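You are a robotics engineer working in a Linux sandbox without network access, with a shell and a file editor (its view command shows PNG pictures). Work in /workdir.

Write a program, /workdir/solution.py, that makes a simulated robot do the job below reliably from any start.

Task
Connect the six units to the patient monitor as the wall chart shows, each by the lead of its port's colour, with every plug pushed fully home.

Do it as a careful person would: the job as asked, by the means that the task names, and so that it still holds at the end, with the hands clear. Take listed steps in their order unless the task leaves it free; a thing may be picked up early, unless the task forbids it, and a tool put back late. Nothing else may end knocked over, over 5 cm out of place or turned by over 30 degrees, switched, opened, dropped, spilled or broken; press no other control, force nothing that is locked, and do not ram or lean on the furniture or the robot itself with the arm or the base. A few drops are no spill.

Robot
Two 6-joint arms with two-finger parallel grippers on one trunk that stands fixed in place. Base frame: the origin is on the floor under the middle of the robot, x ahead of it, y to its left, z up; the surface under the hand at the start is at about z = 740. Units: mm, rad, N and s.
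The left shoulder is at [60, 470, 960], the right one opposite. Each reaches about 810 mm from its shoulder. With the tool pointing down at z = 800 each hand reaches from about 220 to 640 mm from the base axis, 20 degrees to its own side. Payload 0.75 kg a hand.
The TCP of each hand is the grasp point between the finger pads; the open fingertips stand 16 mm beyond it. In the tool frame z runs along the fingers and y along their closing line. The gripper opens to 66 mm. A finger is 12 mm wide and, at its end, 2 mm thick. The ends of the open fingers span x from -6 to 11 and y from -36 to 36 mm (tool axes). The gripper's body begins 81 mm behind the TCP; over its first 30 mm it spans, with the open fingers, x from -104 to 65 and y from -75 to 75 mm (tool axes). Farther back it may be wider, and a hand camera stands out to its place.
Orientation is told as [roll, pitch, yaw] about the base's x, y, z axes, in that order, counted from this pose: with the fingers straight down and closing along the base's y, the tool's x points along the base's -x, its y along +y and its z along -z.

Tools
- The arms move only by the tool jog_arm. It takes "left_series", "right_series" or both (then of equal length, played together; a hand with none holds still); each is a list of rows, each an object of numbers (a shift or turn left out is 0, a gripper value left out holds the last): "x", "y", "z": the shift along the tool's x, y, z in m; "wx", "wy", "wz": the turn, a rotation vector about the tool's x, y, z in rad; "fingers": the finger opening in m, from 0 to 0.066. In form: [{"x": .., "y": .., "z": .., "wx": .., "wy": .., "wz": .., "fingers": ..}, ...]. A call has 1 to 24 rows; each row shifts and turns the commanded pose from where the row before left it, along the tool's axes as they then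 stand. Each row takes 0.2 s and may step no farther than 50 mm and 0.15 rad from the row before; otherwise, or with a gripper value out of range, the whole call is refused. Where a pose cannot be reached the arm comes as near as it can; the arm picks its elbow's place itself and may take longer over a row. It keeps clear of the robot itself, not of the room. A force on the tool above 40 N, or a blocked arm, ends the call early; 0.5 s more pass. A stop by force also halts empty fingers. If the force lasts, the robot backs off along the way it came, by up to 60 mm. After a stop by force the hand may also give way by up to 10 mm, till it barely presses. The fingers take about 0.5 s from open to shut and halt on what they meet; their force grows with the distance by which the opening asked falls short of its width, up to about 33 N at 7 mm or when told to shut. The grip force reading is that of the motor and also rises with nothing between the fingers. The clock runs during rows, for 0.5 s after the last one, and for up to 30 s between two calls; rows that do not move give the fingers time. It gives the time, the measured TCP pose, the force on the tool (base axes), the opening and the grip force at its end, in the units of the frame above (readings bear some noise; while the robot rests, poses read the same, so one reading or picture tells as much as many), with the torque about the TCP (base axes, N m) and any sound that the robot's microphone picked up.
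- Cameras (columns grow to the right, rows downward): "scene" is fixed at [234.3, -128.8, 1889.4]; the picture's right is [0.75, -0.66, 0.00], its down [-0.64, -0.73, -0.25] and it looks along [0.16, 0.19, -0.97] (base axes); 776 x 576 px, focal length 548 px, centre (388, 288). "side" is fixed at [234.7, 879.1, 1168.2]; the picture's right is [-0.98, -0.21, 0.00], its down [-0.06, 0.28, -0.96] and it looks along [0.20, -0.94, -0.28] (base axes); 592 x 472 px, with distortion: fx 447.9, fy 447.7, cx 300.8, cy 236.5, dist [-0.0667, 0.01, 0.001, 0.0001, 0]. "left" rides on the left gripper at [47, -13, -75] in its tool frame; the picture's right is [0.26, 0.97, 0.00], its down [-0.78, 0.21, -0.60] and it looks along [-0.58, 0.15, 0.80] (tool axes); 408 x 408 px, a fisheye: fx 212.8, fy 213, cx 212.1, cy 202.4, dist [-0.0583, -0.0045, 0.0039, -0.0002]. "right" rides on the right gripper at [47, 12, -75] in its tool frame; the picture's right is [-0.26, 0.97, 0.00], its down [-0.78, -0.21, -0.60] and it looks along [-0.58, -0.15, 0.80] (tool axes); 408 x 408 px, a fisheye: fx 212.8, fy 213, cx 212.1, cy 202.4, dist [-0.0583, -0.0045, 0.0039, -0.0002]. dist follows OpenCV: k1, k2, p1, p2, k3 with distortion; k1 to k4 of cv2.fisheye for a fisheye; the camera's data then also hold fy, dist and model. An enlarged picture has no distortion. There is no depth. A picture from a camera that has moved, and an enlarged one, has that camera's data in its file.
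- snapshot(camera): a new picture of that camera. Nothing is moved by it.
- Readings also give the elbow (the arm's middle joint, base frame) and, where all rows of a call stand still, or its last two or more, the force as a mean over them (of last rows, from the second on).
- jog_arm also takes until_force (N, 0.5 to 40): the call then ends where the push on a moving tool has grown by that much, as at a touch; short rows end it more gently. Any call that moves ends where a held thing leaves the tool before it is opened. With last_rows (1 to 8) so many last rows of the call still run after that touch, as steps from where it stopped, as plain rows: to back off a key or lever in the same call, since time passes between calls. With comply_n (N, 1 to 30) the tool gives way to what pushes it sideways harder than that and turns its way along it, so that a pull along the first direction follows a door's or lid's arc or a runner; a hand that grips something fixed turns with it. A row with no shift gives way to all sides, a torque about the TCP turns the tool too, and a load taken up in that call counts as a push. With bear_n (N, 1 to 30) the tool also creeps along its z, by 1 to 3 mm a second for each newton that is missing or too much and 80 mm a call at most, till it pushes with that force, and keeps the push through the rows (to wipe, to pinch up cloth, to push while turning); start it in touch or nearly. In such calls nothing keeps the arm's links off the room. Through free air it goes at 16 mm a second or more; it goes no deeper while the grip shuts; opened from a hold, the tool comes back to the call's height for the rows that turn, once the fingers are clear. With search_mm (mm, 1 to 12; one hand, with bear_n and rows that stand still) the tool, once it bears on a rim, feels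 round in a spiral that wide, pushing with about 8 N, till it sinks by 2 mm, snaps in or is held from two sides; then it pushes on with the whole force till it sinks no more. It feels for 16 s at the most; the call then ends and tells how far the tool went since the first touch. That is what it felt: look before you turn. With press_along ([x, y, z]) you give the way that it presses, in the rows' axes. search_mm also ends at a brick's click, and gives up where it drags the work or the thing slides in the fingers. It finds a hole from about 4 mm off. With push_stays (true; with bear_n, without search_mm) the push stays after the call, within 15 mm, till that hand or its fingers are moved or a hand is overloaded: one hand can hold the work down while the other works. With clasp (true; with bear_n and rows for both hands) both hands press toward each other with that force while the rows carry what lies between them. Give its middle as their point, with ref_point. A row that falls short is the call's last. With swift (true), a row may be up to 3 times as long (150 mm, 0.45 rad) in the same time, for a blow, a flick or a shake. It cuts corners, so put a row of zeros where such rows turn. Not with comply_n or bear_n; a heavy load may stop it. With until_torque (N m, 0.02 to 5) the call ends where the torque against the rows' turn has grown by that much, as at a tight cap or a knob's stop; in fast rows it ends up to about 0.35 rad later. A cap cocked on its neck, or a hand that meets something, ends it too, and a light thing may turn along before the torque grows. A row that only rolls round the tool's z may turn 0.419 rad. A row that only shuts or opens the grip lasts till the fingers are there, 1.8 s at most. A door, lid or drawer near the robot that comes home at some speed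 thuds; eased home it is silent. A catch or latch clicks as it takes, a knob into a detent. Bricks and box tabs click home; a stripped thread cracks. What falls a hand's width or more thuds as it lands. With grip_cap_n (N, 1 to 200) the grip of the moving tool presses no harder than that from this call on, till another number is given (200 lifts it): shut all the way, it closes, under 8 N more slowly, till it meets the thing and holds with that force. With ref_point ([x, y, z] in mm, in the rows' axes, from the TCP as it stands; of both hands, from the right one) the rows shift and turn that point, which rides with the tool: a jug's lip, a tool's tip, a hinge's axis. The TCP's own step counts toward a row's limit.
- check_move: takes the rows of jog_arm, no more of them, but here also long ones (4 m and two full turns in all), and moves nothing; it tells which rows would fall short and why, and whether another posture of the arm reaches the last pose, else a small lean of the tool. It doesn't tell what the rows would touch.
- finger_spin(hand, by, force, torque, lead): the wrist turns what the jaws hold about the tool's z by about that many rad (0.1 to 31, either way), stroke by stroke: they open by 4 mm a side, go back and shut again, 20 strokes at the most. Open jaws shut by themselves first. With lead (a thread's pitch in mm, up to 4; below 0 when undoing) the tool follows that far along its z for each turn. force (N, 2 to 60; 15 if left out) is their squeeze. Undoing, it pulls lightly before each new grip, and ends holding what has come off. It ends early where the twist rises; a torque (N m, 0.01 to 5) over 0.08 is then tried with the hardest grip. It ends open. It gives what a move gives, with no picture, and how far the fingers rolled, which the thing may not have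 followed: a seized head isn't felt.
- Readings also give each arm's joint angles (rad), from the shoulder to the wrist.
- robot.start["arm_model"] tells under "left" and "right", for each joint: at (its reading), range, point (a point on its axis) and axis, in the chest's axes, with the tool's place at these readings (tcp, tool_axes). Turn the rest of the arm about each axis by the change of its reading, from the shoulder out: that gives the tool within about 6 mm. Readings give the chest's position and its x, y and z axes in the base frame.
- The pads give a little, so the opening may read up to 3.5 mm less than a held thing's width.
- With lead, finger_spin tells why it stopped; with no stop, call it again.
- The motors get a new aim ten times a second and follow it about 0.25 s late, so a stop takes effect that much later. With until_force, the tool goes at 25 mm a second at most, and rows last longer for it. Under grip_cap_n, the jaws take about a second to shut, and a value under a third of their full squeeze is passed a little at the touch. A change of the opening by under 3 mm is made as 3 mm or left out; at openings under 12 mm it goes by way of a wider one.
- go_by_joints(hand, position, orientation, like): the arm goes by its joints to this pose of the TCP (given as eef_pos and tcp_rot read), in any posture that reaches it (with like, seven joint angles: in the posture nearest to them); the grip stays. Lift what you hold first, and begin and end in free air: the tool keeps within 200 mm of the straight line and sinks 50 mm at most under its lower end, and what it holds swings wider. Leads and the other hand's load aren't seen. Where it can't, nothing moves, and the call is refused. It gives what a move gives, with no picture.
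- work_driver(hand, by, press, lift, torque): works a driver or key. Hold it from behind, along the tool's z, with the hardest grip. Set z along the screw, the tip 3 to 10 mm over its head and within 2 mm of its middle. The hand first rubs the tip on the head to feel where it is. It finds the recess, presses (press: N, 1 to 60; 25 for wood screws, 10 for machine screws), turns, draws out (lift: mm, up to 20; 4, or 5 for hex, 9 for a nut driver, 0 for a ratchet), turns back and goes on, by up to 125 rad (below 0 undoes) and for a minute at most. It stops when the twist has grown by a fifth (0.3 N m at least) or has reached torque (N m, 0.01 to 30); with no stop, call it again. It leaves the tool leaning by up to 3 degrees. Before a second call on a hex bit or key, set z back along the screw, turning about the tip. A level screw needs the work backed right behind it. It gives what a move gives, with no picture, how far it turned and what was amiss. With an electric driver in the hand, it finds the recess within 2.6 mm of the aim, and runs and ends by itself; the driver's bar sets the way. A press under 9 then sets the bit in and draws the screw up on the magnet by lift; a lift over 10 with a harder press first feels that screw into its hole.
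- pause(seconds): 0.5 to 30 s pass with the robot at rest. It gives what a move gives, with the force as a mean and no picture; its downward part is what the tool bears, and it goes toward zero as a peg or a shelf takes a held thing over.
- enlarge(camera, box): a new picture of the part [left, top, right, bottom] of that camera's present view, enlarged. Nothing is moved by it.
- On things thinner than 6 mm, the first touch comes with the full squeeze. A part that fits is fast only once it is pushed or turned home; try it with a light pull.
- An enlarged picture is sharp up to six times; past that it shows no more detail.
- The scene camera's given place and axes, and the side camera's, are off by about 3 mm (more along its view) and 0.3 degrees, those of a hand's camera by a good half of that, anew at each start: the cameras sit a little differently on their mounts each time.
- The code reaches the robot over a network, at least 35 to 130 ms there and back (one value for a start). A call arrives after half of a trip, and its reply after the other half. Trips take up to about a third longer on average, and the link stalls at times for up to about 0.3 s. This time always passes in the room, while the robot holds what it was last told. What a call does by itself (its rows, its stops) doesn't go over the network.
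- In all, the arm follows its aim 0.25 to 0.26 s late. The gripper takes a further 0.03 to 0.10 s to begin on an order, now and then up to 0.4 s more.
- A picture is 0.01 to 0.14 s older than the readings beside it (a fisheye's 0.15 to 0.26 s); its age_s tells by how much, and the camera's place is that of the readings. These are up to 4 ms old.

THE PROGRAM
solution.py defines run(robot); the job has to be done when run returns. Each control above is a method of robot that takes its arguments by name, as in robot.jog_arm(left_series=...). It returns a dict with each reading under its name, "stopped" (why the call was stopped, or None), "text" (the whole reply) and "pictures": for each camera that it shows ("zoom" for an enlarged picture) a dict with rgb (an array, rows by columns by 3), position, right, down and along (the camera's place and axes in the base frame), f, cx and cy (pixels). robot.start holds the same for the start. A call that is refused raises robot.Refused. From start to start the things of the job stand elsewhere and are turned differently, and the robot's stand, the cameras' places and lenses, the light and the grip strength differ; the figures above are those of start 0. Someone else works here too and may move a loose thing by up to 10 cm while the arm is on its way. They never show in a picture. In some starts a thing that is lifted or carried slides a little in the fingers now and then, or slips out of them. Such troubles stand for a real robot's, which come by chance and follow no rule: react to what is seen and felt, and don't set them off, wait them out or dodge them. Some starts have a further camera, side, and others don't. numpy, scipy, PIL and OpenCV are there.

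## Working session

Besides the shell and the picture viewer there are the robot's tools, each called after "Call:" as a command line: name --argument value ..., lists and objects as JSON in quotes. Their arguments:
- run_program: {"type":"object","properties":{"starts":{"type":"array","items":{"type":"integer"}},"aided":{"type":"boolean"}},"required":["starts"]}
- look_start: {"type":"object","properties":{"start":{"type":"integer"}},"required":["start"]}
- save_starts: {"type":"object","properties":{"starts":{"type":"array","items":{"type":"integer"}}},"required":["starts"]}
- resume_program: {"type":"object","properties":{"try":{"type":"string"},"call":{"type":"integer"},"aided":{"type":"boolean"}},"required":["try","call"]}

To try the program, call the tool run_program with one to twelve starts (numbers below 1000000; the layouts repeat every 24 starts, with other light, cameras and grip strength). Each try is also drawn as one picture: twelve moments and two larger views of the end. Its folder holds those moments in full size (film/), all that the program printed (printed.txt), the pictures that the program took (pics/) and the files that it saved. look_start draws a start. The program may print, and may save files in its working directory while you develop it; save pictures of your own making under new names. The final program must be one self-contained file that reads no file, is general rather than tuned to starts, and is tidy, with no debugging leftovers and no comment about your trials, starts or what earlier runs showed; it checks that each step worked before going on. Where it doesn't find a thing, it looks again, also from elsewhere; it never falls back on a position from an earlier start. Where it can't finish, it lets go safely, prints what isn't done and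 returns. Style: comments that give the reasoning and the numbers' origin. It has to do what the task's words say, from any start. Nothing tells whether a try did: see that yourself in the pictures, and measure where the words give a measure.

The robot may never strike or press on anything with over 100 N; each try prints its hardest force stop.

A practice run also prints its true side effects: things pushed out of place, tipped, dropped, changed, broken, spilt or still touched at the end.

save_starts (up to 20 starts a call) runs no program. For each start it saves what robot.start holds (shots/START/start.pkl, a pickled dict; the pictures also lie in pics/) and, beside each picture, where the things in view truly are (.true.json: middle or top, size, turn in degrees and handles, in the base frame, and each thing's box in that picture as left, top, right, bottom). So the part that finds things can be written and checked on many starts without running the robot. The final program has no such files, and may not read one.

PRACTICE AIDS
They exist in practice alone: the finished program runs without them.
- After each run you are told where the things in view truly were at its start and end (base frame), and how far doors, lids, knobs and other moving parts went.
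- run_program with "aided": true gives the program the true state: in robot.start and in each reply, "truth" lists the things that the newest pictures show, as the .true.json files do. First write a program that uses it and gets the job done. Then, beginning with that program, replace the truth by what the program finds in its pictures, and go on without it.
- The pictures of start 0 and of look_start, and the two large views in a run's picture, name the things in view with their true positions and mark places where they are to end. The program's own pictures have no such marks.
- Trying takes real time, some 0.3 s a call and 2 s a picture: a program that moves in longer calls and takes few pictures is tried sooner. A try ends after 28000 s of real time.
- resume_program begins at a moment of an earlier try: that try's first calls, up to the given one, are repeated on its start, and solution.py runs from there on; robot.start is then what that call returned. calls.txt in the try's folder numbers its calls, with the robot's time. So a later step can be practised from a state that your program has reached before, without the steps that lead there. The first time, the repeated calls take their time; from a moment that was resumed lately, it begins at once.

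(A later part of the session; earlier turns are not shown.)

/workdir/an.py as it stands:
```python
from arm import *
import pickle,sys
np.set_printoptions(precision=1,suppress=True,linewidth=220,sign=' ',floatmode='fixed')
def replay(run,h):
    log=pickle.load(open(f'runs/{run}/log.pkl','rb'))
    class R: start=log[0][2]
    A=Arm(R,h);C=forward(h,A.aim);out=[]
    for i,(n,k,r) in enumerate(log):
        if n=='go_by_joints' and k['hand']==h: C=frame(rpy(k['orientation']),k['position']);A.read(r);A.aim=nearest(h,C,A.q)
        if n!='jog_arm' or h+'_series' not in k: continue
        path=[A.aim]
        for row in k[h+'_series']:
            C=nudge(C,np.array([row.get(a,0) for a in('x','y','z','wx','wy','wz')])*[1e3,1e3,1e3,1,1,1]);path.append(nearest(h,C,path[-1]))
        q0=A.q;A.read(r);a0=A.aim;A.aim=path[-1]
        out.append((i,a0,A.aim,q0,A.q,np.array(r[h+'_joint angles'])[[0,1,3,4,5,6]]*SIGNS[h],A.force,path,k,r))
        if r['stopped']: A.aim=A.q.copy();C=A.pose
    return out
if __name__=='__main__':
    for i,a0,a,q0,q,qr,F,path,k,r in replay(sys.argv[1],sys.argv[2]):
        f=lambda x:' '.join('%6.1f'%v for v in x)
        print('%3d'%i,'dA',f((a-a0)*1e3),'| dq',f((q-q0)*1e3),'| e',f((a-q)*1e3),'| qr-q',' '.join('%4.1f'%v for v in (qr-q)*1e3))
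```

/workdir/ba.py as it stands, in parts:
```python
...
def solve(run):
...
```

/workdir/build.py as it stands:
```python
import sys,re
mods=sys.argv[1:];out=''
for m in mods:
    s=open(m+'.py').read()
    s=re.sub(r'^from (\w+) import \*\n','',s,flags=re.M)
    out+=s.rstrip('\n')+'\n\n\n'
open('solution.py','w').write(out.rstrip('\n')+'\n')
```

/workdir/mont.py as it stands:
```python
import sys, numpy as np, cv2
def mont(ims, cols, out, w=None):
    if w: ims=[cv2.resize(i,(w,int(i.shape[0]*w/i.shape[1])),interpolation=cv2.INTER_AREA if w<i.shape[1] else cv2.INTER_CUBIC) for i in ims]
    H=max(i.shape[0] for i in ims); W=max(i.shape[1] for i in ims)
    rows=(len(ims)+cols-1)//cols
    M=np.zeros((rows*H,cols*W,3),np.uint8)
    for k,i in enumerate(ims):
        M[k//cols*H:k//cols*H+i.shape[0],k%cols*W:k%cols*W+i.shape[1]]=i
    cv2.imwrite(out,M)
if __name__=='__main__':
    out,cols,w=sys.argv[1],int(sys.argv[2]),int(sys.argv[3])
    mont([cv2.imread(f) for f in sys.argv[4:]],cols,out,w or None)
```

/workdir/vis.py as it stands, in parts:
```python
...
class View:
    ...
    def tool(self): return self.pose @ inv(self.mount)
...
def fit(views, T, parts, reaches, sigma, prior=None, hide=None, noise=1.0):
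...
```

```bash
cd /workdir
mkdir -p src old && mv t[0-9]*.py e[0-9].py old/ && cp vis.py arm.py expbase.py an.py dbg.py build.py old/ 
cat > src/m1_geom.py <<'EOF'
import itertools

import cv2
import numpy as np
from scipy.spatial import ConvexHull
from scipy.spatial.transform import Rotation

# ---------------------------------------------------------------- the things
# Sizes are in mm, measured in calibrated pictures. A device's frame lies on its face at the middle of its
# port (of the row of ports, for the monitor), x into the device, z up. A plug's frame lies in the middle of
# its body, x towards the tip.
TABLE = 740.
PORT_HEIGHT = 40.
PLATE = (30., 26.)                  # the coloured plate round each port
ROW = {'yellow': 90., 'red': 54., 'blue': 18., 'green': -18., 'black': -54., 'orange': -90.}  # plates on the monitor
COLOURS = tuple(ROW)
BODY = np.array([14., 9., 7.])      # half sizes of a plug's body
RELIEF = 12.                        # the cone between body and cable
TIP = {'yellow': 30., 'red': 9., 'blue': 9., 'green': 13., 'black': 9.5, 'orange': 30.}


# ---------------------------------------------------------------- poses
def frame(R=np.eye(3), t=(0, 0, 0)):
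    T = np.eye(4)
    T[:3, :3], T[:3, 3] = R, t
    return T


def turn(v):
    return cv2.Rodrigues(np.array(v, float))[0]


def turn_of(R):
    return Rotation.from_matrix(R).as_rotvec()


def inv(T):
    return frame(T[:3, :3].T, -T[:3, :3].T @ T[:3, 3])


def apply(T, P):
    return np.asarray(P, float) @ T[:3, :3].T + T[:3, 3]


def norm(v):
    return np.linalg.norm(v, axis=-1)


def unit(v):
    return v / (norm(v)[..., None] + 1e-12)


def wrap(a):
    return (a + np.pi) % (2 * np.pi) - np.pi


def nudge(T, d):
    """T shifted by d[:3] and turned by d[3:], in its own axes."""
    return T @ frame(turn(d[3:]), d[:3])


def offset(A, B):
    """The nudge that takes A to B."""
    D = inv(A) @ B
    return np.r_[D[:3, 3], turn_of(D[:3, :3])]


def adjoint(T):
    """Rewrites a small nudge of the frame T as one of the frame that T is given in."""
    R = T[:3, :3]
    return np.block([[R, np.cross(T[:3, 3], R.T).T], [np.zeros((3, 3)), R]])


def between(A, B, s):
    return nudge(A, s * offset(A, B))


def shifted(T, d):
    return frame(T[:3, :3], T[:3, 3] + d)


def along(T, x, y=0., z=0.):
    return T @ frame(t=[x, y, z])


def upright(p, yaw):
    return frame(turn([0, 0, yaw]), p)


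def yaw_of(T):
    return np.arctan2(T[1, 0], T[0, 0])


def spread(*sigma):
    return np.diag(np.square(sigma))


# ---------------------------------------------------------------- the arms' geometry
# Link lengths, joint senses and ranges are those of robot.start["arm_model"].
DOWN = np.diag([-1., 1., -1.])
SHOULDER = {'left': np.array([60., 470., 960.]), 'right': np.array([60., -470., 960.])}
SENSE = {'left': np.array([-1., 1., 1., -1., 1., -1.]), 'right': np.ones(6)}
UPPER, FORE, HAND = np.array([59.55, 0., 300.]), 300., 199.75
LOW = np.array([-3.05, -1.81, .04, -3.05, -1.83, -3.05])
HIGH = np.array([3.05, 1.22, 3.10, 3.05, 2.19, 3.05])


def about(axis, angle):
    """Turns about a coordinate axis, for an array of angles."""
    i, j = (axis + 1) % 3, (axis + 2) % 3
    R = np.zeros(np.shape(angle) + (3, 3))
    R[..., axis, axis] = 1
    R[..., i, i] = R[..., j, j] = np.cos(angle)
    R[..., j, i] = np.sin(angle)
    R[..., i, j] = -R[..., j, i]
    return R


def links(hand, q):
    """For joint angles q[..., 6]: a point on each joint's axis, these axes, the tool's axes and the TCP."""
    upper = about(2, q[..., 0]) @ about(1, q[..., 1])
    fore = upper @ about(1, q[..., 2]) @ about(2, q[..., 3])
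    R = fore @ about(1, q[..., 4]) @ about(2, q[..., 5])
    elbow = SHOULDER[hand] + upper @ UPPER
    wrist = elbow + FORE * fore[..., 2]
    zero = 0 * elbow
    points = np.stack([zero + SHOULDER[hand]] * 2 + [elbow] + [wrist] * 3, -2)
    axes = np.stack([zero + [0, 0, 1], upper[..., 1], upper[..., 1], fore[..., 2], fore[..., 1], R[..., 2]], -2)
    return points, axes, R, wrist + HAND * R[..., 2]


def forward(hand, q):
    return frame(*links(hand, q)[2:])


def jacobian(hand, q):
    """The tool's nudge for each radian of each joint."""
    points, axes, R, tcp = links(hand, q)
    return np.vstack([R.T @ np.cross(axes, tcp - points).T, R.T @ axes.T])


def postures(hand, T):
    """The two elbow-up postures (wrist bent either way) that put the tool at T."""
    w = T[:3, 3] - HAND * T[:3, 2] - SHOULDER[hand]
    upper, lean = norm(UPPER), np.arctan2(UPPER[0], UPPER[2])
    c = (w @ w - upper ** 2 - FORE ** 2) / (2 * upper * FORE)
    if abs(c) > .995:
        return []
    bend, waist = np.arccos(c), np.arctan2(w[1], w[0])
    shoulder = np.arctan2(np.hypot(w[0], w[1]), w[2]) - np.arctan2(FORE * np.sin(bend), upper + FORE * c) - lean
    M = (about(2, waist) @ about(1, shoulder + bend + lean)).T @ T[:3, :3]
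    wrist = np.arccos(np.clip(M[2, 2], -1, 1))
    return [np.array([waist, shoulder, bend + lean, np.arctan2(s * M[1, 2], s * M[0, 2]), s * wrist,
                      np.arctan2(s * M[2, 1], -s * M[2, 0])]) for s in (1, -1)]


def nearest(hand, T, q):
    return min((q + wrap(s - q) for s in postures(hand, T)), key=lambda s: np.abs(s - q).sum(), default=None)


def weight_torque(hand, q):
    """N m that gravity puts on each joint, from rough masses (kg) of upper arm, forearm and hand."""
    points, axes, R, tcp = links(hand, q)
    torque = np.zeros(6)
    for mass, place, joints in ((.8, .3 * points[1] + .7 * points[2], 2), (.75, .47 * points[2] + .53 * points[3], 3),
                                (1., tcp - 110 * R[:, 2] - 10 * R[:, 0], 6)):
        torque[:joints] += (np.cross(place - points, [0, 0, -9.81e-3 * mass]) * axes).sum(1)[:joints]
    return torque
EOF
cat > src/m2_vision.py <<'EOF'
from m1_geom import *

# ---------------------------------------------------------------- pictures
# A finger as two convex pieces in the tool frame, y counted outward from its pad.
FINGER = (np.array([[0, 0, 15], [10, 0, 15.5], [0, 2, 15], [10, 2, 15.5], [-21, 6, -54], [20, 5.5, -37],
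                    [23, 20, -38], [-15, 20, -54], [20, 7, -60]]),
          np.array([[x, y, z] for y in (6.5, 34)
                    for x, z in ((20, -37), (28, -43), (32, -54), (28, -81), (-20, -81), (-20, -56))]))
FINGER_PLANES = [ConvexHull(piece).equations for piece in FINGER]
# Hue of each lead in degrees, and how far light and camera may shift it.
HUE = {'red': (4, 11), 'orange': (24, 10), 'yellow': (49, 12), 'green': (130, 35), 'blue': (218, 22)}


def camera_pose(picture):
    axes = np.c_[picture['right'], picture['down'], picture['along']]
    return frame(Rotation.from_matrix(axes).as_matrix(), picture['position'])


class View:
    """A hand camera's picture, placed by the arm's joints and calibration rather than by the given pose."""

    def __init__(self, picture, arm):
        self.arm, self.readings, self.opening = arm, arm.readings.copy(), arm.opening
        self.rgb = picture['rgb'].astype(np.float32)
        self.size = np.array(self.rgb.shape[1::-1])
        self.f = np.array([picture['f'], picture.get('fy', picture['f'])])
        self.c = np.array([picture['cx'], picture['cy']])
        self.k = picture['dist'] if picture.get('model') == 'fisheye' else None
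        self.masks = {}
        self.place()

    def place(self):
        self.tool = forward(self.arm.hand, self.readings + self.arm.offsets)
        self.pose = self.tool @ self.arm.mount
        self.eye = self.pose[:3, 3]

    def bend(self, angle):
        return np.polyval([*self.k[::-1], 1], np.minimum(angle, 1.4) ** 2)

    def project(self, P):
        X = (P - self.eye) @ self.pose[:3, :3]
        if self.k is None:
            return X[..., :2] / np.maximum(X[..., 2:], 1e-3) * self.f + self.c
        angle = np.arctan2(norm(X[..., :2]), X[..., 2])
        return unit(X[..., :2]) * (angle * self.bend(angle))[..., None] * self.f + self.c

    def rays(self, uv):
        m = (uv - self.c) / self.f
        z = np.ones_like(m[..., :1])
        if self.k is not None:
            angle = radius = norm(m)[..., None]
            for _ in range(6):
                angle = radius / self.bend(angle)
            m, z = unit(m) * np.sin(angle), np.cos(angle)
        return unit(np.concatenate([m, z], -1)) @ self.pose[:3, :3].T

    def on_level(self, uv, z):
        d = self.rays(uv)
        return self.eye + d * (z - self.eye[2]) / np.minimum(d[..., 2:], -1e-3)

    def inside(self, uv, margin=0):
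        """Within the picture and within the lens's circle, which ends 1 rad off the axis."""
        radius = norm((uv - self.c) / self.f)
        return ((uv >= margin) & (uv <= self.size - 1 - margin)).all(-1) & (radius < (1.5 if self.k is None else .93))

    def behind_fingers(self, uv, margin=2.5):
        d = self.rays(uv) @ self.tool[:3, :3]
        hit = np.zeros(d.shape[:-1], bool)
        for side, planes in itertools.product((-1, 1), FINGER_PLANES):
            eye = self.arm.mount[:3, 3] * [1, side, 1] - [0, self.opening / 2, 0]
            rate = (d * [1, side, 1]) @ planes[:, :3].T
            t = (margin - planes[:, :3] @ eye - planes[:, 3]) / np.where(np.abs(rate) < 1e-9, 1e-9, rate)
            hit |= np.where(rate < 0, t, 0).max(-1) < np.where(rate > 0, t, 1e9).min(-1)
        return hit

    def sample(self, uv, image):
        flat = np.clip(uv, -9, 9999).astype(np.float32).reshape(-1, uv.shape[-2], 2)
        values = np.concatenate([cv2.remap(image, part, None, cv2.INTER_LINEAR, borderMode=cv2.BORDER_REPLICATE)
                                 for part in np.array_split(flat, len(flat) // 30000 + 1)])
        return values.reshape(uv.shape[:-1] + image.shape[2:])

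    def mask(self, colour):
        """How much each pixel looks like the colour, 0 to 1."""
        if colour not in self.masks:
            self.masks[colour] = likeness(self.rgb, colour)
        return self.masks[colour]


def ramp(x, low, high):
    return np.clip((x - low) / (high - low), 0, 1)


def likeness(rgb, colour):
    hsv = cv2.cvtColor(np.ascontiguousarray(rgb, np.float32).reshape(-1, 1, 3), cv2.COLOR_RGB2HSV).reshape(rgb.shape)
    hue, width = HUE[colour]
    off = np.abs((hsv[..., 0] - hue + 180) % 360 - 180) / width
    saturation = hsv[..., 1] * hsv[..., 2] / (hsv[..., 2] + 12)  # grain makes dark pixels look saturated
    least = .38 if colour in ('orange', 'yellow') else .25       # the table is a pale tint of these two
    return ramp(off, 1.3, .7) * ramp(saturation, least, least + .18)


def pale(rgb):
    return ramp(np.ptp(rgb, axis=-1) / (rgb.max(-1) + 10), .35, .25)


def darker(a, b):
    return ramp(np.log((b.mean(-1) + 8) / (a.mean(-1) + 8)), 0, .45)


def dark_edge(inner, outer):
    return darker(inner, outer) * pale(outer)


def plate_edge(colour):
    if colour == 'black':
        return dark_edge
    return lambda inner, outer: (ramp(likeness(inner, colour) - likeness(outer, colour), 0, 1) * pale(outer)
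                                 * (outer.mean(-1) > inner.min(-1)))


def plug_edge(colour):
    if colour == 'black':
        return lambda inner, outer: darker(inner, outer) * pale(inner) * (inner.mean(-1) < 110)
    return lambda inner, outer: ramp(likeness(inner, colour) - likeness(outer, colour), 0, 1)


# ---------------------------------------------------------------- outlines
# An outline is an array of edge points, each with its place, its direction and the way out of the thing.
def stretch(a, b, out, n):
    a, b = np.array(a, float), np.array(b, float)
    s = (np.arange(n)[:, None] + .5) / n
    return np.hstack([a + s * (b - a), np.tile(unit(b - a), (n, 1)), np.tile(out, (n, 1))])


def rectangle(y, z, width, height, corner, n=16):
    a, b = width / 2, height / 2
    return np.vstack([stretch([0, y - a + corner, z + s * b], [0, y + a - corner, z + s * b], [0, 0, s], n)
                      for s in (-1, 1)] +
                     [stretch([0, y + s * a, z - b + corner], [0, y + s * a, z + b - corner], [0, s, 0], n)
                      for s in (-1, 1)])


def crosses_box(eye, P, centre, half):
    """How far along the sight lines from eye (0) through P (1) they enter a box; inf where they miss it."""
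    d = P - eye
    d = np.where(np.abs(d) < 1e-9, 1e-9, d)
    a, b = (np.subtract(centre, half) - eye) / d, (np.add(centre, half) - eye) / d
    enter, leave = np.minimum(a, b).max(-1), np.maximum(a, b).min(-1)
    return np.where((enter < leave) & (leave > 0), enter, np.inf)


def body_outline(eye, rounding=2., step=.8):
    """The silhouette of a plug's body. Its glossy faces mirror the background where they are seen at under
    9 degrees, so edges of such faces are left out."""
    parts, inner, e = [], BODY - rounding, np.eye(3)
    for i, sj, sk, side in itertools.product(range(3), (-1, 1), (-1, 1), (-1, 1)):
        j, k = (i + 1) % 3, (i + 2) % 3
        middle = sj * inner[j] * e[j] + sk * inner[k] * e[k]
        v = (eye - middle) * (1 - e[i])
        c = min(rounding / norm(v), 1)
        n = c * unit(v) + side * np.sqrt(1 - c * c) * np.cross(e[i], unit(v))
        facing = max(sj * (eye - middle)[j], sk * (eye - middle)[k]) - rounding
        if n[j] * sj > 0 and n[k] * sk > 0 and facing > np.sin(np.radians(9)) * norm(eye - middle):
            parts.append(stretch(middle + rounding * n - inner[i] * e[i], middle + rounding * n + inner[i] * e[i],
                                 n, int(2 * inner[i] / step)))
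    return np.vstack(parts + [np.zeros((0, 9))])


def relief_outline(eye, wide=4.5, narrow=2.8):
    v = eye * [0, 1, 1]
    c = (wide + (wide - narrow) / RELIEF * (eye[0] + BODY[0])) / norm(v)
    if abs(c) >= 1:
        return np.zeros((0, 9))
    normals = [c * unit(v) + s * np.sqrt(1 - c * c) * np.cross([1, 0, 0], unit(v)) for s in (-1, 1)]
    return np.vstack([stretch(wide * n - [BODY[0], 0, 0], narrow * n - [BODY[0] + RELIEF, 0, 0], n, 14)
                      for n in normals])


def plug_model(colour):
    def parts(eye):
        body, relief = body_outline(eye), relief_outline(eye)
        body = body[crosses_box(eye, body[:, :3], [-22, 0, 0], [8, 3.8, 3.8]) == np.inf]
        relief = relief[crosses_box(eye, relief[:, :3], [0, 0, 0], BODY + .3) == np.inf]
        return [(np.vstack([body, relief]), plug_edge(colour))]
    return parts


def device_model(name):
    """A unit shows its plate; the monitor six plates with round corners, and its screen above them."""
    if name == 'monitor':
        parts = [(rectangle(y, 0, *PLATE, 4.5), plate_edge(colour)) for colour, y in ROW.items()]
        parts.append((rectangle(0, 104.2, 216, 111.8, 6, 30), dark_edge))
    else:
        parts = [(rectangle(0, 0, *PLATE, 1.5, 24), plate_edge(name))]
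    return lambda eye: parts


def find_edges(view, T, outline, score, reach):
    """Looks up to reach pixels across an outline for the best edge; gives it to a fraction of a pixel."""
    P = apply(T, outline[:, :3])
    uv = view.project(P)
    tangent = unit(view.project(P + .1 * outline[:, 3:6] @ T[:3, :3].T) - uv)
    normal = tangent[:, ::-1] * [1, -1]
    normal *= np.sign(((view.project(P + .1 * outline[:, 6:] @ T[:3, :3].T) - uv) * normal).sum(1))[:, None]
    gap = 3  # pixels from an edge to where its blur has ended
    s = np.arange(-reach - gap, reach + gap + 1)
    at = uv[:, None] + s[:, None] * normal[:, None]
    rgb = sum(view.sample(at + k * tangent[:, None], view.rgb) for k in (-1.5, 0, 1.5)) / 3
    inner, outer = rgb[:, :-2 * gap], rgb[:, 2 * gap:]
    good = score(inner, outer) * view.inside(at[:, gap:-gap], gap)
    steep = norm(rgb[:, gap + 1:1 - gap] - rgb[:, gap - 1:-gap - 1]) / (norm(outer - inner) + 5)
    best = (good * np.minimum(steep, 1) * np.exp(-.5 * (s[gap:-gap] / reach) ** 2)).argmax(1)
    i = np.arange(len(outline))
    window = rgb[i[:, None], best[:, None] + np.arange(2 * gap + 1)]
    contrast = window[:, :1] - window[:, -1:]
    covered = ((window - window[:, -1:]) * contrast).sum(-1) / ((contrast ** 2).sum(-1) + 1e-6)
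    where = s[best] + np.clip(covered, -.2, 1.2).sum(1) - .5
    return uv + where[:, None] * normal, normal, (good[i, best] > .3) & (steep[i, best] > .25)


class Fit:
    """A thing's pose from its edges in one view, starting from the belief (T, cov).

    info and pull hold what the picture alone says: the cost of a nudge d is d.info.d / 2 - pull.d.
    share is the part of the edge points in sight that were found where the pose puts them.
    """

    def __init__(self, view, T, cov, model, hidden=None):
        self.view, self.pose, self.hits, self.share = view, T, 0, 0.
        self.info, self.pull = np.zeros((6, 6)), np.zeros(6)
        prior, reach, rounds = np.linalg.inv(cov), None, 0
        while rounds < 2:
            parts = [part for part in model(apply(inv(self.pose), view.eye)) if len(part[0])]
            if not parts:
                return
            P = np.vstack([outline[:, :3] for outline, _ in parts])
            uv = view.project(apply(self.pose, P))
            seen = view.inside(uv, 3) & ~view.behind_fingers(uv)
            if hidden:
                seen &= ~hidden(view, apply(self.pose, P))
            if seen.sum() < 8:
                return
            if reach is None:
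                J = self.slopes(P[seen])[1]
                reach = np.clip(2 * np.median(np.sqrt(np.einsum('nai,ij,naj->n', J, cov, J))), 3, 45)
            found = [find_edges(view, self.pose, outline, score, round(reach)) for outline, score in parts]
            edges, normals, good = (np.concatenate(column) for column in zip(*found))
            good &= seen
            scale = max(.6, reach / 5)
            for _ in range(4):
                at, J = self.slopes(P[good])
                miss, J = ((at - edges[good]) * normals[good]).sum(1), np.einsum('na,nai->ni', normals[good], J)
                weights = .36 / (scale ** 2 + miss ** 2)  # a point counts as good to a pixel; far ones fade out
                self.info, self.pull = J.T * weights @ J, -J.T * weights @ miss
                step = np.linalg.solve(self.info + prior, self.pull - prior @ offset(T, self.pose))
                self.pose, self.pull = nudge(self.pose, step), self.pull - self.info @ step
            rounds += reach <= 3
            reach = max(3, .6 * reach)
        self.hits = int((np.abs(miss) < max(1., .25 * view.f[0] / norm(view.eye - T[:3, 3]))).sum())
        self.share = self.hits / seen.sum()
        self.debug = (P, edges, normals, good, seen)

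    def slopes(self, P):
        at = [self.view.project(apply(nudge(self.pose, d), P)) for d in np.vstack([np.zeros(6), 1e-4 * np.eye(6)])]
        return at[0], np.stack([(a - at[0]) / 1e-4 for a in at[1:]], -1)

    def evidence(self):
        """info and pull, weakened by what the calibration leaves open of the camera's own place."""
        blur = np.linalg.inv(np.eye(6) + self.info @ camera_doubt(self.view, self.pose))
        return blur @ self.info, blur @ self.pull


def camera_doubt(view, T):
    """The calibrated tool pose is good to 0.5 mm and 0.12 degrees: the same doubt for a thing at T."""
    A = adjoint(inv(T) @ view.tool)
    return A @ spread(.5, .5, .5, .002, .002, .002) @ A.T


def find_row(view, height):
    """The monitor's rough pose from the row of plates, even where the camera is degrees off; or None."""
    spots = {}
    for colour in HUE:
        mask = (view.mask(colour) > .5).astype(np.uint8)
        outlines = cv2.findContours(mask, cv2.RETR_EXTERNAL, cv2.CHAIN_APPROX_SIMPLE)[0]
        cv2.drawContours(mask, [o for o in outlines if cv2.contourArea(o) > .6 * cv2.contourArea(cv2.convexHull(o))],
                         -1, 1, -1)
        count, _, stats, centres = cv2.connectedComponentsWithStats(cv2.erode(mask, np.ones((4, 4))))
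        if count > 1:
            spots[colour] = view.on_level(centres[1:][np.argsort(-stats[1:, 4])[:12]], height)
    best, pose = 3., None  # four plates in line are needed
    for a, b in itertools.combinations(spots, 2):
        for p, q in itertools.product(spots[a], spots[b]):
            step = (p - q) / (ROW[a] - ROW[b])
            scale = norm(step)
            if .6 < scale < 1.6 and step[1] > .6 * scale:
                centre = p - ROW[a] * step
                score = sum(max(0, 1 - (norm(spots[c] - centre - ROW[c] * step).min() / (10 * scale)) ** 2)
                            for c in spots)
                if score > best:
                    best, pose = score, upright(view.eye + (centre - view.eye) / scale, np.arctan2(-step[0], step[1]))
    return pose
EOF
cat > src/m3_arm.py <<'EOF'
from m2_vision import *

# ---------------------------------------------------------------- driving an arm
# The joints are springs with friction. Fitted to command minus reading over many postures: the sag for each
# N m of weight, and the play that friction adds either way (a fixed part, and one for each N m), all in rad.
SAG = np.array([0, 2.2, 2., 12, 5, 0]) / 1e3
PLAY = np.array([2., 3.5, 4.5, 3, 3.5, 3.7]) / 1e3
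PLAY_PER_TORQUE = np.array([0, 1.25, 1.2, 0, 0, 0]) / 1e3


class Trouble(Exception):
    """A step did not work; the job goes on by another way."""


class Arm:
    """One arm. q and pose are true values: the readings plus the joints' zero errors (offsets)."""

    def __init__(self, robot, hand):
        self.robot, self.hand, self.side = robot, hand, np.sign(SHOULDER[hand][1])
        self.offsets = np.zeros(6)
        self.read(robot.start)
        self.given_mount = self.mount = inv(self.pose) @ camera_pose(robot.start['pictures'][hand])
        self.lens = robot.start['pictures'][hand]
        self.aim = self.readings.copy()  # the command, as joint readings
        self.slack = np.zeros(6)         # where each joint stands within its play
        self.held = None                 # the pose of a held plug in the tool frame

    @property
    def q(self):
        return self.readings + self.offsets

    @property
    def pose(self):
        return forward(self.hand, self.q)

    def read(self, reply):
        """The pose reading is finer than the joint readings, which only settle the wrist's posture."""
        h = self.hand
        pose = frame(Rotation.from_euler('xyz', reply[h + '_tcp_rot']).as_matrix() @ DOWN, reply[h + '_eef_pos'])
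        q = np.array(reply[h + '_joint angles'])[[0, 1, 3, 4, 5, 6]] * SENSE[h]
        scale = np.array([1, 1, 1, 300, 300, 300])
        J = jacobian(h, q) * scale[:, None]
        self.readings = q + np.linalg.solve(J.T @ J + 900 * np.eye(6), J.T @ (scale * offset(forward(h, q), pose)))
        self.opening = reply[h + '_grip_width']
        self.force = np.array(reply.get(h + '_mean force', reply[h + '_ft_force']), float)
        self.reply = reply

    def give(self, q):
        torque = weight_torque(self.hand, q)
        return -SAG * torque, .9 * (PLAY + PLAY_PER_TORQUE * np.abs(torque))

    def send(self, aims, rest=1, fingers=None, **options):
        """Runs through joint commands as rows, then rests. A stop by force raises Trouble."""
        aims = list(aims) + [aims[-1] if len(aims) else self.aim] * rest
        while aims:
            # A call that ends with a straight wrist lets its two roll joints wander, so none is cut there.
            count = len(aims) if len(aims) <= 24 else max(range(16, 25), key=lambda n: min(abs(aims[n - 1][4]), .3))
            rows = []
            for aim in aims[:count]:
                step = offset(forward(self.hand, self.aim), forward(self.hand, aim)) / [1e3, 1e3, 1e3, 1, 1, 1]
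                rows.append(dict(zip(('x', 'y', 'z', 'wx', 'wy', 'wz'), step.round(7).tolist())))
                play = self.give(aim)[1]
                self.slack, self.aim = np.clip(self.slack + aim - self.aim, -play, play), aim
            if fingers is not None:
                rows[0]['fingers'] = fingers / 1e3
            self.read(self.robot.jog_arm(**{self.hand + '_series': rows}, **options))
            short = any('out of reach' in key for key in self.reply)
            if self.reply['stopped'] or short or np.abs(self.aim - self.readings).max() > .6:
                self.aim, self.slack = self.readings.copy(), np.zeros(6)
                raise Trouble(f'the {self.hand} arm was stopped: {self.reply["stopped"] or "out of reach"}')
            aims = aims[count:]

    def steps(self, aims, stride):
        """The joint path through aims, cut into rows of at most stride mm and 0.13 rad."""
        path = [self.aim]
        for aim in aims:
            start = path[-1]
            for n in itertools.count(int(np.abs(aim - start).max() / .2) + 1):
                qs = np.linspace(start, aim, n + 1)
                R, tcp = links(self.hand, qs)[2:]
                if norm(np.diff(tcp, axis=0)).max() < stride and norm(np.diff(R, axis=0)).max() < .1:
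                    break
            path += list(qs[1:])
        return path[1:]

    def swing(self, route, stride=44, **options):
        """Goes through free air by straight stretches in joint space."""
        aims, last = [], self.q
        for q in route:
            sag, play = self.give(q)
            aims.append(q - self.offsets + sag + play * np.clip((q - last) / .02, -1, 1))
            last = q
        self.send(self.steps(aims, stride), **options)

    def line(self, T):
        """Postures along the straight line from here to T."""
        d = offset(self.pose, T)
        n = int(max(norm(d[:3]) / 15, norm(d[3:]) / .08)) + 1
        path = [self.q]
        for i in range(n):
            path.append(nearest(self.hand, between(self.pose, T, (i + 1) / n), path[-1]))
            if path[-1] is None or not self.within(path[-1], .02):
                raise Trouble(f'the {self.hand} arm cannot follow a line')
        return path[1:]

    def glide(self, T, stride=16, **options):
        """Goes straight to T. The command keeps its present lead over the arm, and takes up the play of each
        joint that has to turn back, so that the tool does not drift sideways while that joint sticks."""
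        aims, last, slack = [], self.q, self.slack
        lead = self.aim - self.q - self.give(self.q)[0] - slack
        for q in self.line(T):
            sag, play = self.give(q)
            slack = slack + (play * np.sign(q - last) - slack) * ramp(np.abs(q - last), .0004, .0008)
            aims.append(q + lead + sag + slack)
            last = q
        self.send(self.steps(aims, stride), **options)

    def settle(self, T, within=.7, tries=3):
        for _ in range(tries):
            if norm(self.pose[:3, 3] - T[:3, 3]) < within and norm(offset(self.pose, T)[3:]) < .02:
                break
            self.glide(T)

    def grip(self, opening):
        self.send([], rest=4, fingers=opening)

    def jump(self, q):
        """Goes to a posture in free air by an absolute command, after which the command is known exactly."""
        aim = q - self.offsets
        T = forward(self.hand, aim)
        like = np.insert(aim * SENSE[self.hand], 2, 0)
        angles = Rotation.from_matrix(T[:3, :3] @ DOWN).as_euler('xyz')
        before = self.readings
        self.read(self.robot.go_by_joints(hand=self.hand, position=T[:3, 3].tolist(), orientation=angles.tolist(),
                                          like=like.tolist()))
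        self.aim, self.slack = aim, self.give(q)[1] * np.sign(aim - before)

    def within(self, q, margin=.1):
        readings = q - self.offsets
        return ((readings > LOW + margin) & (readings < HIGH - margin)).all(-1) & (np.abs(q[..., 4]) < 1.85)

    def postures(self, T):
        options = (wrap(q - self.offsets) + self.offsets for q in postures(self.hand, T))
        return [q for q in options if self.within(q)]

    def view(self, point=None, radius=40):
        """The whole fisheye picture, or an enlarged one of radius mm round a point."""
        if point is None:
            return View(self.robot.snapshot(camera=self.hand)['pictures'][self.hand], self)
        lens = View(self.lens, self)
        width = int(lens.size.min())
        half = int(np.clip(lens.f[0] * np.arctan2(radius, norm(point - lens.eye)), width / 12, width / 3))
        u, v = np.clip(lens.project(point), half, width - half).astype(int).tolist()
        reply = self.robot.enlarge(camera=self.hand, box=[u - half, v - half, u + half, v + half])
        return View(reply['pictures']['zoom'], self)
EOF
cat > src/m4_room.py <<'EOF'
from m3_arm import *

# ---------------------------------------------------------------- keeping clear
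def box(T, low, high, margin):
    """An obstacle: the box from low to high in the frame T, to be cleared by margin."""
    low, high = np.array(low, float), np.array(high, float)
    return inv(along(T, *(low + high) / 2)), (high - low) / 2, margin


def shell(low, high, spacing=24):
    """Points on the faces of a box."""
    grid = np.array(list(itertools.product(*(np.linspace(a, b, int((b - a) / spacing) + 2) for a, b in zip(low, high)))))
    return grid[(np.isclose(grid, low) | np.isclose(grid, high)).any(1)]


# The hand in the tool frame, from side views of it: sections through a finger (z, the two ends in x, thickness),
# and the finger rail, the motor, the camera, and the housing that stands out on the other side.
FINGER_SECTIONS = np.array([[16, 0, 10, 2], [0, -5, 13, 7], [-18, -11, 17, 13], [-37, -17, 23, 20], [-54, -25, 33, 35],
                            [-80, -25, 27, 42]], float)
HAND_POINTS = np.vstack([shell([-25, -58, -100], [25, 58, -62]), shell([-32, -35, -150], [32, 35, -100]),
                         shell([44, -25, -90], [68, 25, -70]),
                         [[x, y, z] for y in (-22, 0, 22) for x, z in ((-102, -96), (-111, -117), (-75, -138), (-66, -112),
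                                                                      (-84, -104), (-93, -128), (-48, -120))]])
ARM_RADIUS = 36.


def hand_points(opening):
    z = np.r_[16:-37:-9, -45, -54, -67, -80]
    near, far, thick = (np.interp(-z, -FINGER_SECTIONS[:, 0], column) for column in FINGER_SECTIONS[:, 1:].T)
    fingers = [np.c_[x, side * (opening / 2 + y), z] for x in (near, far) for y in (0 * thick, thick) for side in (-1, 1)]
    return np.vstack(fingers + [HAND_POINTS])


def clearance(arm, qs, boxes, opening, held=None):
    """For each posture, how many mm the arm (and a held plug's points) keeps beyond the margins of the boxes."""
    joints, _, R, tcp = links(arm.hand, np.atleast_2d(qs))
    local = hand_points(opening) if held is None else np.vstack([hand_points(opening), held])
    hand = local @ R.transpose(0, 2, 1) + tcp[:, None]
    elbow, wrist = joints[:, 2:3], joints[:, 3:4]
    limbs = np.hstack([elbow + np.linspace(0, 1, 8)[:, None] * (wrist - elbow), wrist + 35 * R[:, None, :, 2]])
    points = np.hstack([hand, limbs])
    radii = np.r_[np.zeros(len(local)), np.full(limbs.shape[1], ARM_RADIUS)]
    # The hand must also stay off its own upper arm.
    upper = elbow - SHOULDER[arm.hand]
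    lever = hand - SHOULDER[arm.hand]
    share = np.clip((lever * upper).sum(-1) / (UPPER @ UPPER), 0, 1)
    least = norm(lever - share[..., None] * upper).min(1) - 75
    middle = (points.min((0, 1)) + points.max((0, 1))) / 2
    extent = np.ptp(points, axis=(0, 1)) / 2 + ARM_RADIUS
    for into, half, margin in boxes:
        if (np.abs(apply(into, middle)) - np.abs(into[:3, :3]) @ extent - half).max() < margin + 30:
            beyond = np.abs(apply(into, points)) - half
            distance = norm(np.maximum(beyond, 0)) + np.minimum(beyond.max(-1), 0)
            least = np.minimum(least, (distance - radii).min(1) - margin)
    return np.minimum(least, 30)


def plan(start, goal, free, rng, tries=150):
    """A joint path from start to goal whose postures all pass free(); None if none is found.

    Two random trees grow towards each other (RRT-connect); the path is then straightened.
    """
    def open_way(a, b):
        qs = np.linspace(a, b, int(norm((b - a) * [3, 3, 3, 1, 1.5, 1]) / .07) + 2)[1:]
        return free(qs[::-4]).all() and free(qs).all()

    if open_way(start, goal):
        return [goal]
    trees = [[start]], [[goal]]
    for i in range(tries):
        grown, other = trees[i % 2], trees[1 - i % 2]
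        # Raising the arm is what mostly helps, so the samples lean that way.
        aim = start + rng.uniform(-.1, 1.1) * (goal - start) + rng.normal([0, -.3, -.05, 0, 0, 0], [.2, .25, .25, .4, .4, .4])
        branch = min(grown, key=lambda path: norm(path[-1] - aim))
        aim = branch[-1] + (aim - branch[-1]) * min(1, rng.uniform(.2, 1.5) / norm(aim - branch[-1]))
        if not open_way(branch[-1], aim):
            continue
        grown.append(branch + [aim])
        for rest in sorted(other, key=lambda path: norm(path[-1] - aim))[:2]:
            if open_way(aim, rest[-1]):
                path = (grown[-1] + rest[::-1])[::-1 if i % 2 else 1]
                route, at = [], 0
                while at < len(path) - 1:
                    at = next(k for k in range(len(path) - 1, at, -1) if k == at + 1 or open_way(path[at], path[k]))
                    route.append(path[at])
                return route
    return None


# ---------------------------------------------------------------- calibration
class Calibration:
    """Finds the joints' zero errors, the cameras' mounts, the table's height and the devices' places together.

    The readings are degrees off, but by constant errors of the joints. Every sighting of an upright device
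    whose port lies at a known height constrains these errors, and a least-squares fit over all sightings
    leaves about 0.5 mm.
    """
    # Doubt before any sighting: waist, shoulder, elbow and the three wrist joints, then the camera's mount.
    ARM_DOUBT = np.array([.03, .012, .012, .08, .05, .08, 2.5, 2.5, 2.5, .004, .004, .004])

    def __init__(self, arms):
        self.arms, self.sightings, self.devices, self.table = arms, [], {}, TABLE

    def add(self, name, fit):
        self.sightings.append((name, fit.view, inv(fit.view.pose) @ fit.pose, *fit.evidence()))
        self.devices.setdefault(name, fit.pose)
        names = list(self.devices)
        first = 12 * len(self.arms)
        prior = np.r_[np.tile(self.ARM_DOUBT, len(self.arms)), 2., np.tile([300, 300, 1], len(names))] ** -2.
        for _ in range(4):
            for key, T in self.devices.items():
                self.devices[key] = upright([*T[:2, 3], self.table + PORT_HEIGHT], yaw_of(T))
            known = np.concatenate([np.r_[arm.offsets, offset(arm.given_mount, arm.mount)] for arm in self.arms])
            H, g = np.diag(prior), -prior * np.r_[known, self.table - TABLE, np.zeros(3 * len(names))]
            for key, view, seen, info, pull in self.sightings:
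                view.place()
                T, a, d = self.devices[key], 12 * self.arms.index(view.arm), first + 1 + 3 * names.index(key)
                J = np.zeros((6, len(prior)))
                J[:, a:a + 6] = -adjoint(inv(T) @ view.tool) @ jacobian(view.arm.hand, view.readings + view.arm.offsets)
                J[:, a + 6:a + 12] = -adjoint(inv(T) @ view.pose)
                J[2, first] = J[0, d] = J[1, d + 1] = J[5, d + 2] = 1
                miss = offset(seen, inv(view.pose) @ T)
                H, g = H + J.T @ info @ J, g + J.T @ (pull - info @ miss)
            step = np.linalg.solve(H, g)
            for arm, change in zip(self.arms, step[:first].reshape(-1, 12)):
                arm.offsets, arm.mount = arm.offsets + change[:6], nudge(arm.mount, change[6:])
            self.table += step[first]
            for key, (x, y, yaw) in zip(names, step[first + 1:].reshape(-1, 3)):
                self.devices[key] = nudge(self.devices[key], np.array([x, y, step[first], 0, 0, yaw]))
        self.cov = np.linalg.inv(H)
EOF
cat > dbg.py <<'EOF'
import os;os.environ['OMP_NUM_THREADS']='1'
import sys,pickle;sys.path.insert(0,'/workdir/src')
from m4_room import *
from mont import mont
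np.set_printoptions(precision=2,suppress=True,linewidth=220)
def overlay(f,size=600,whole=False,mask=False):
    v=f.view
    if not hasattr(f,'debug'): return cv2.resize(v.rgb[::-1,::-1,::-1].astype(np.uint8),(size,size))
    P,q,n,ok,seen=f.debug;uv=v.project(apply(f.pose,P))
    if whole or not seen.any(): c=v.size/2;w=v.size[0]/2
    else: c=(uv[seen].min(0)+uv[seen].max(0))/2;w=np.abs(uv[seen]-c).max()+14
    s=size/2/w;M=np.array([[-s,0,size/2+s*c[0]],[0,-s,size/2+s*c[1]]])
    src=(255*(v.rgb[:,:,::-1]/255)**.7).astype(np.uint8)
    if mask:
        m=v.behind_fingers(np.stack(np.meshgrid(np.arange(408),np.arange(408)),-1),0).astype(np.uint8);src[cv2.morphologyEx(m,cv2.MORPH_GRADIENT,np.ones((2,2)))>0]=(0,255,255)
    im=cv2.warpAffine(src,M,(size,size),flags=cv2.INTER_CUBIC)
    for u,o,sn,qq,nn in zip(uv,ok,seen,q,n):
        a=M@np.r_[u,1];b=M@np.r_[u+nn*((qq-u)@nn),1]
        if np.abs(a).max()>5000: continue
        cv2.circle(im,tuple(np.round(a).astype(int)),1,(255,255,255) if o else (255,0,255) if sn else (90,90,0),-1)
        if o: cv2.line(im,tuple(np.round(a).astype(int)),tuple(np.round(a+3*(b-a)).astype(int)),(0,0,255))
    return im
def eul(T): return np.r_[T[:3,3],np.degrees(Rotation.from_matrix(T[:3,:3]).as_euler('xyz'))]
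def fromeul(e): return frame(Rotation.from_euler('xyz',np.radians(e[3:])).as_matrix(),e[:3])
def load(run):
    log=pickle.load(open(f'/workdir/runs/{run}/log.pkl','rb'))
    class R: start=log[0][2]
    A={h:Arm(R,h) for h in('left','right')};V={}
    for i,(n,k,r) in enumerate(log):
        if not isinstance(r,dict): continue
        for h in A:
            if h+'_series' in k or k.get('hand')==h: A[h].read(r)
        if n in('snapshot','enlarge') and k['camera'] in A: V[i]=View(list(r['pictures'].values())[0],A[k['camera']])
    return log,A,V
EOF
cat > t1.py <<'EOF'
from dbg import *
import time
for run in sys.argv[1:]:
    log,A,V=load(run);C=Calibration(list(A.values()));ims=[];t=time.time()
    for i,v in V.items():
        v.place();T=find_row(v,780)
        if T is None: continue
        f=Fit(v,T,spread(8,4,4,.08,.08,.08),device_model('monitor'))
        ok=f.share>.7 and f.hits>150
        print(i,v.arm.hand,f.hits,'%.2f'%f.share,eul(f.pose),ok)
        if ok: C.add('monitor',f)
        if len(ims)<8: ims.append(overlay(f,450))
    print(time.time()-t,C.table,eul(C.devices['monitor']))
    for a in A.values(): print(np.degrees(a.offsets),eul(inv(a.given_mount)@a.mount))
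    for k,v,seen,info,pull in C.sightings:
        v.place();d=offset(seen,inv(v.pose)@C.devices[k]);print('   ',d*[1,1,1,57,57,57],'%.1f'%(d@info@d))
mont(ims,4,'v/a.png')
EOF
python3 t1.py 011_start8
```

```text
22 left 262 0.89 [514.45  34.81 782.44   5.2   -5.36  -2.78] True
24 left 439 0.96 [502.83  39.36 779.31  -0.16   0.06   4.97] True
36 left 409 0.90 [503.91  34.77 779.5    0.3   -0.74   3.87] True
1.8981153964996338 738.5545994514578 [503.32  34.67 778.55   0.     0.     3.43]
[-0.   -0.57  0.03 -8.07 -0.84 -1.  ] [-0.19  2.2  -0.89  0.09 -0.04 -0.03]
[0. 0. 0. 0. 0. 0.] [0. 0. 0. 0. 0. 0.]
    [ 0.33  0.06 -0.4  -0.07  0.51  0.3 ] 1.9
    [ 0.23  0.19  0.28 -0.   -0.03 -0.06] 0.4
    [-0.08 -0.18  0.03 -0.23  0.65 -0.4 ] 1.7
```

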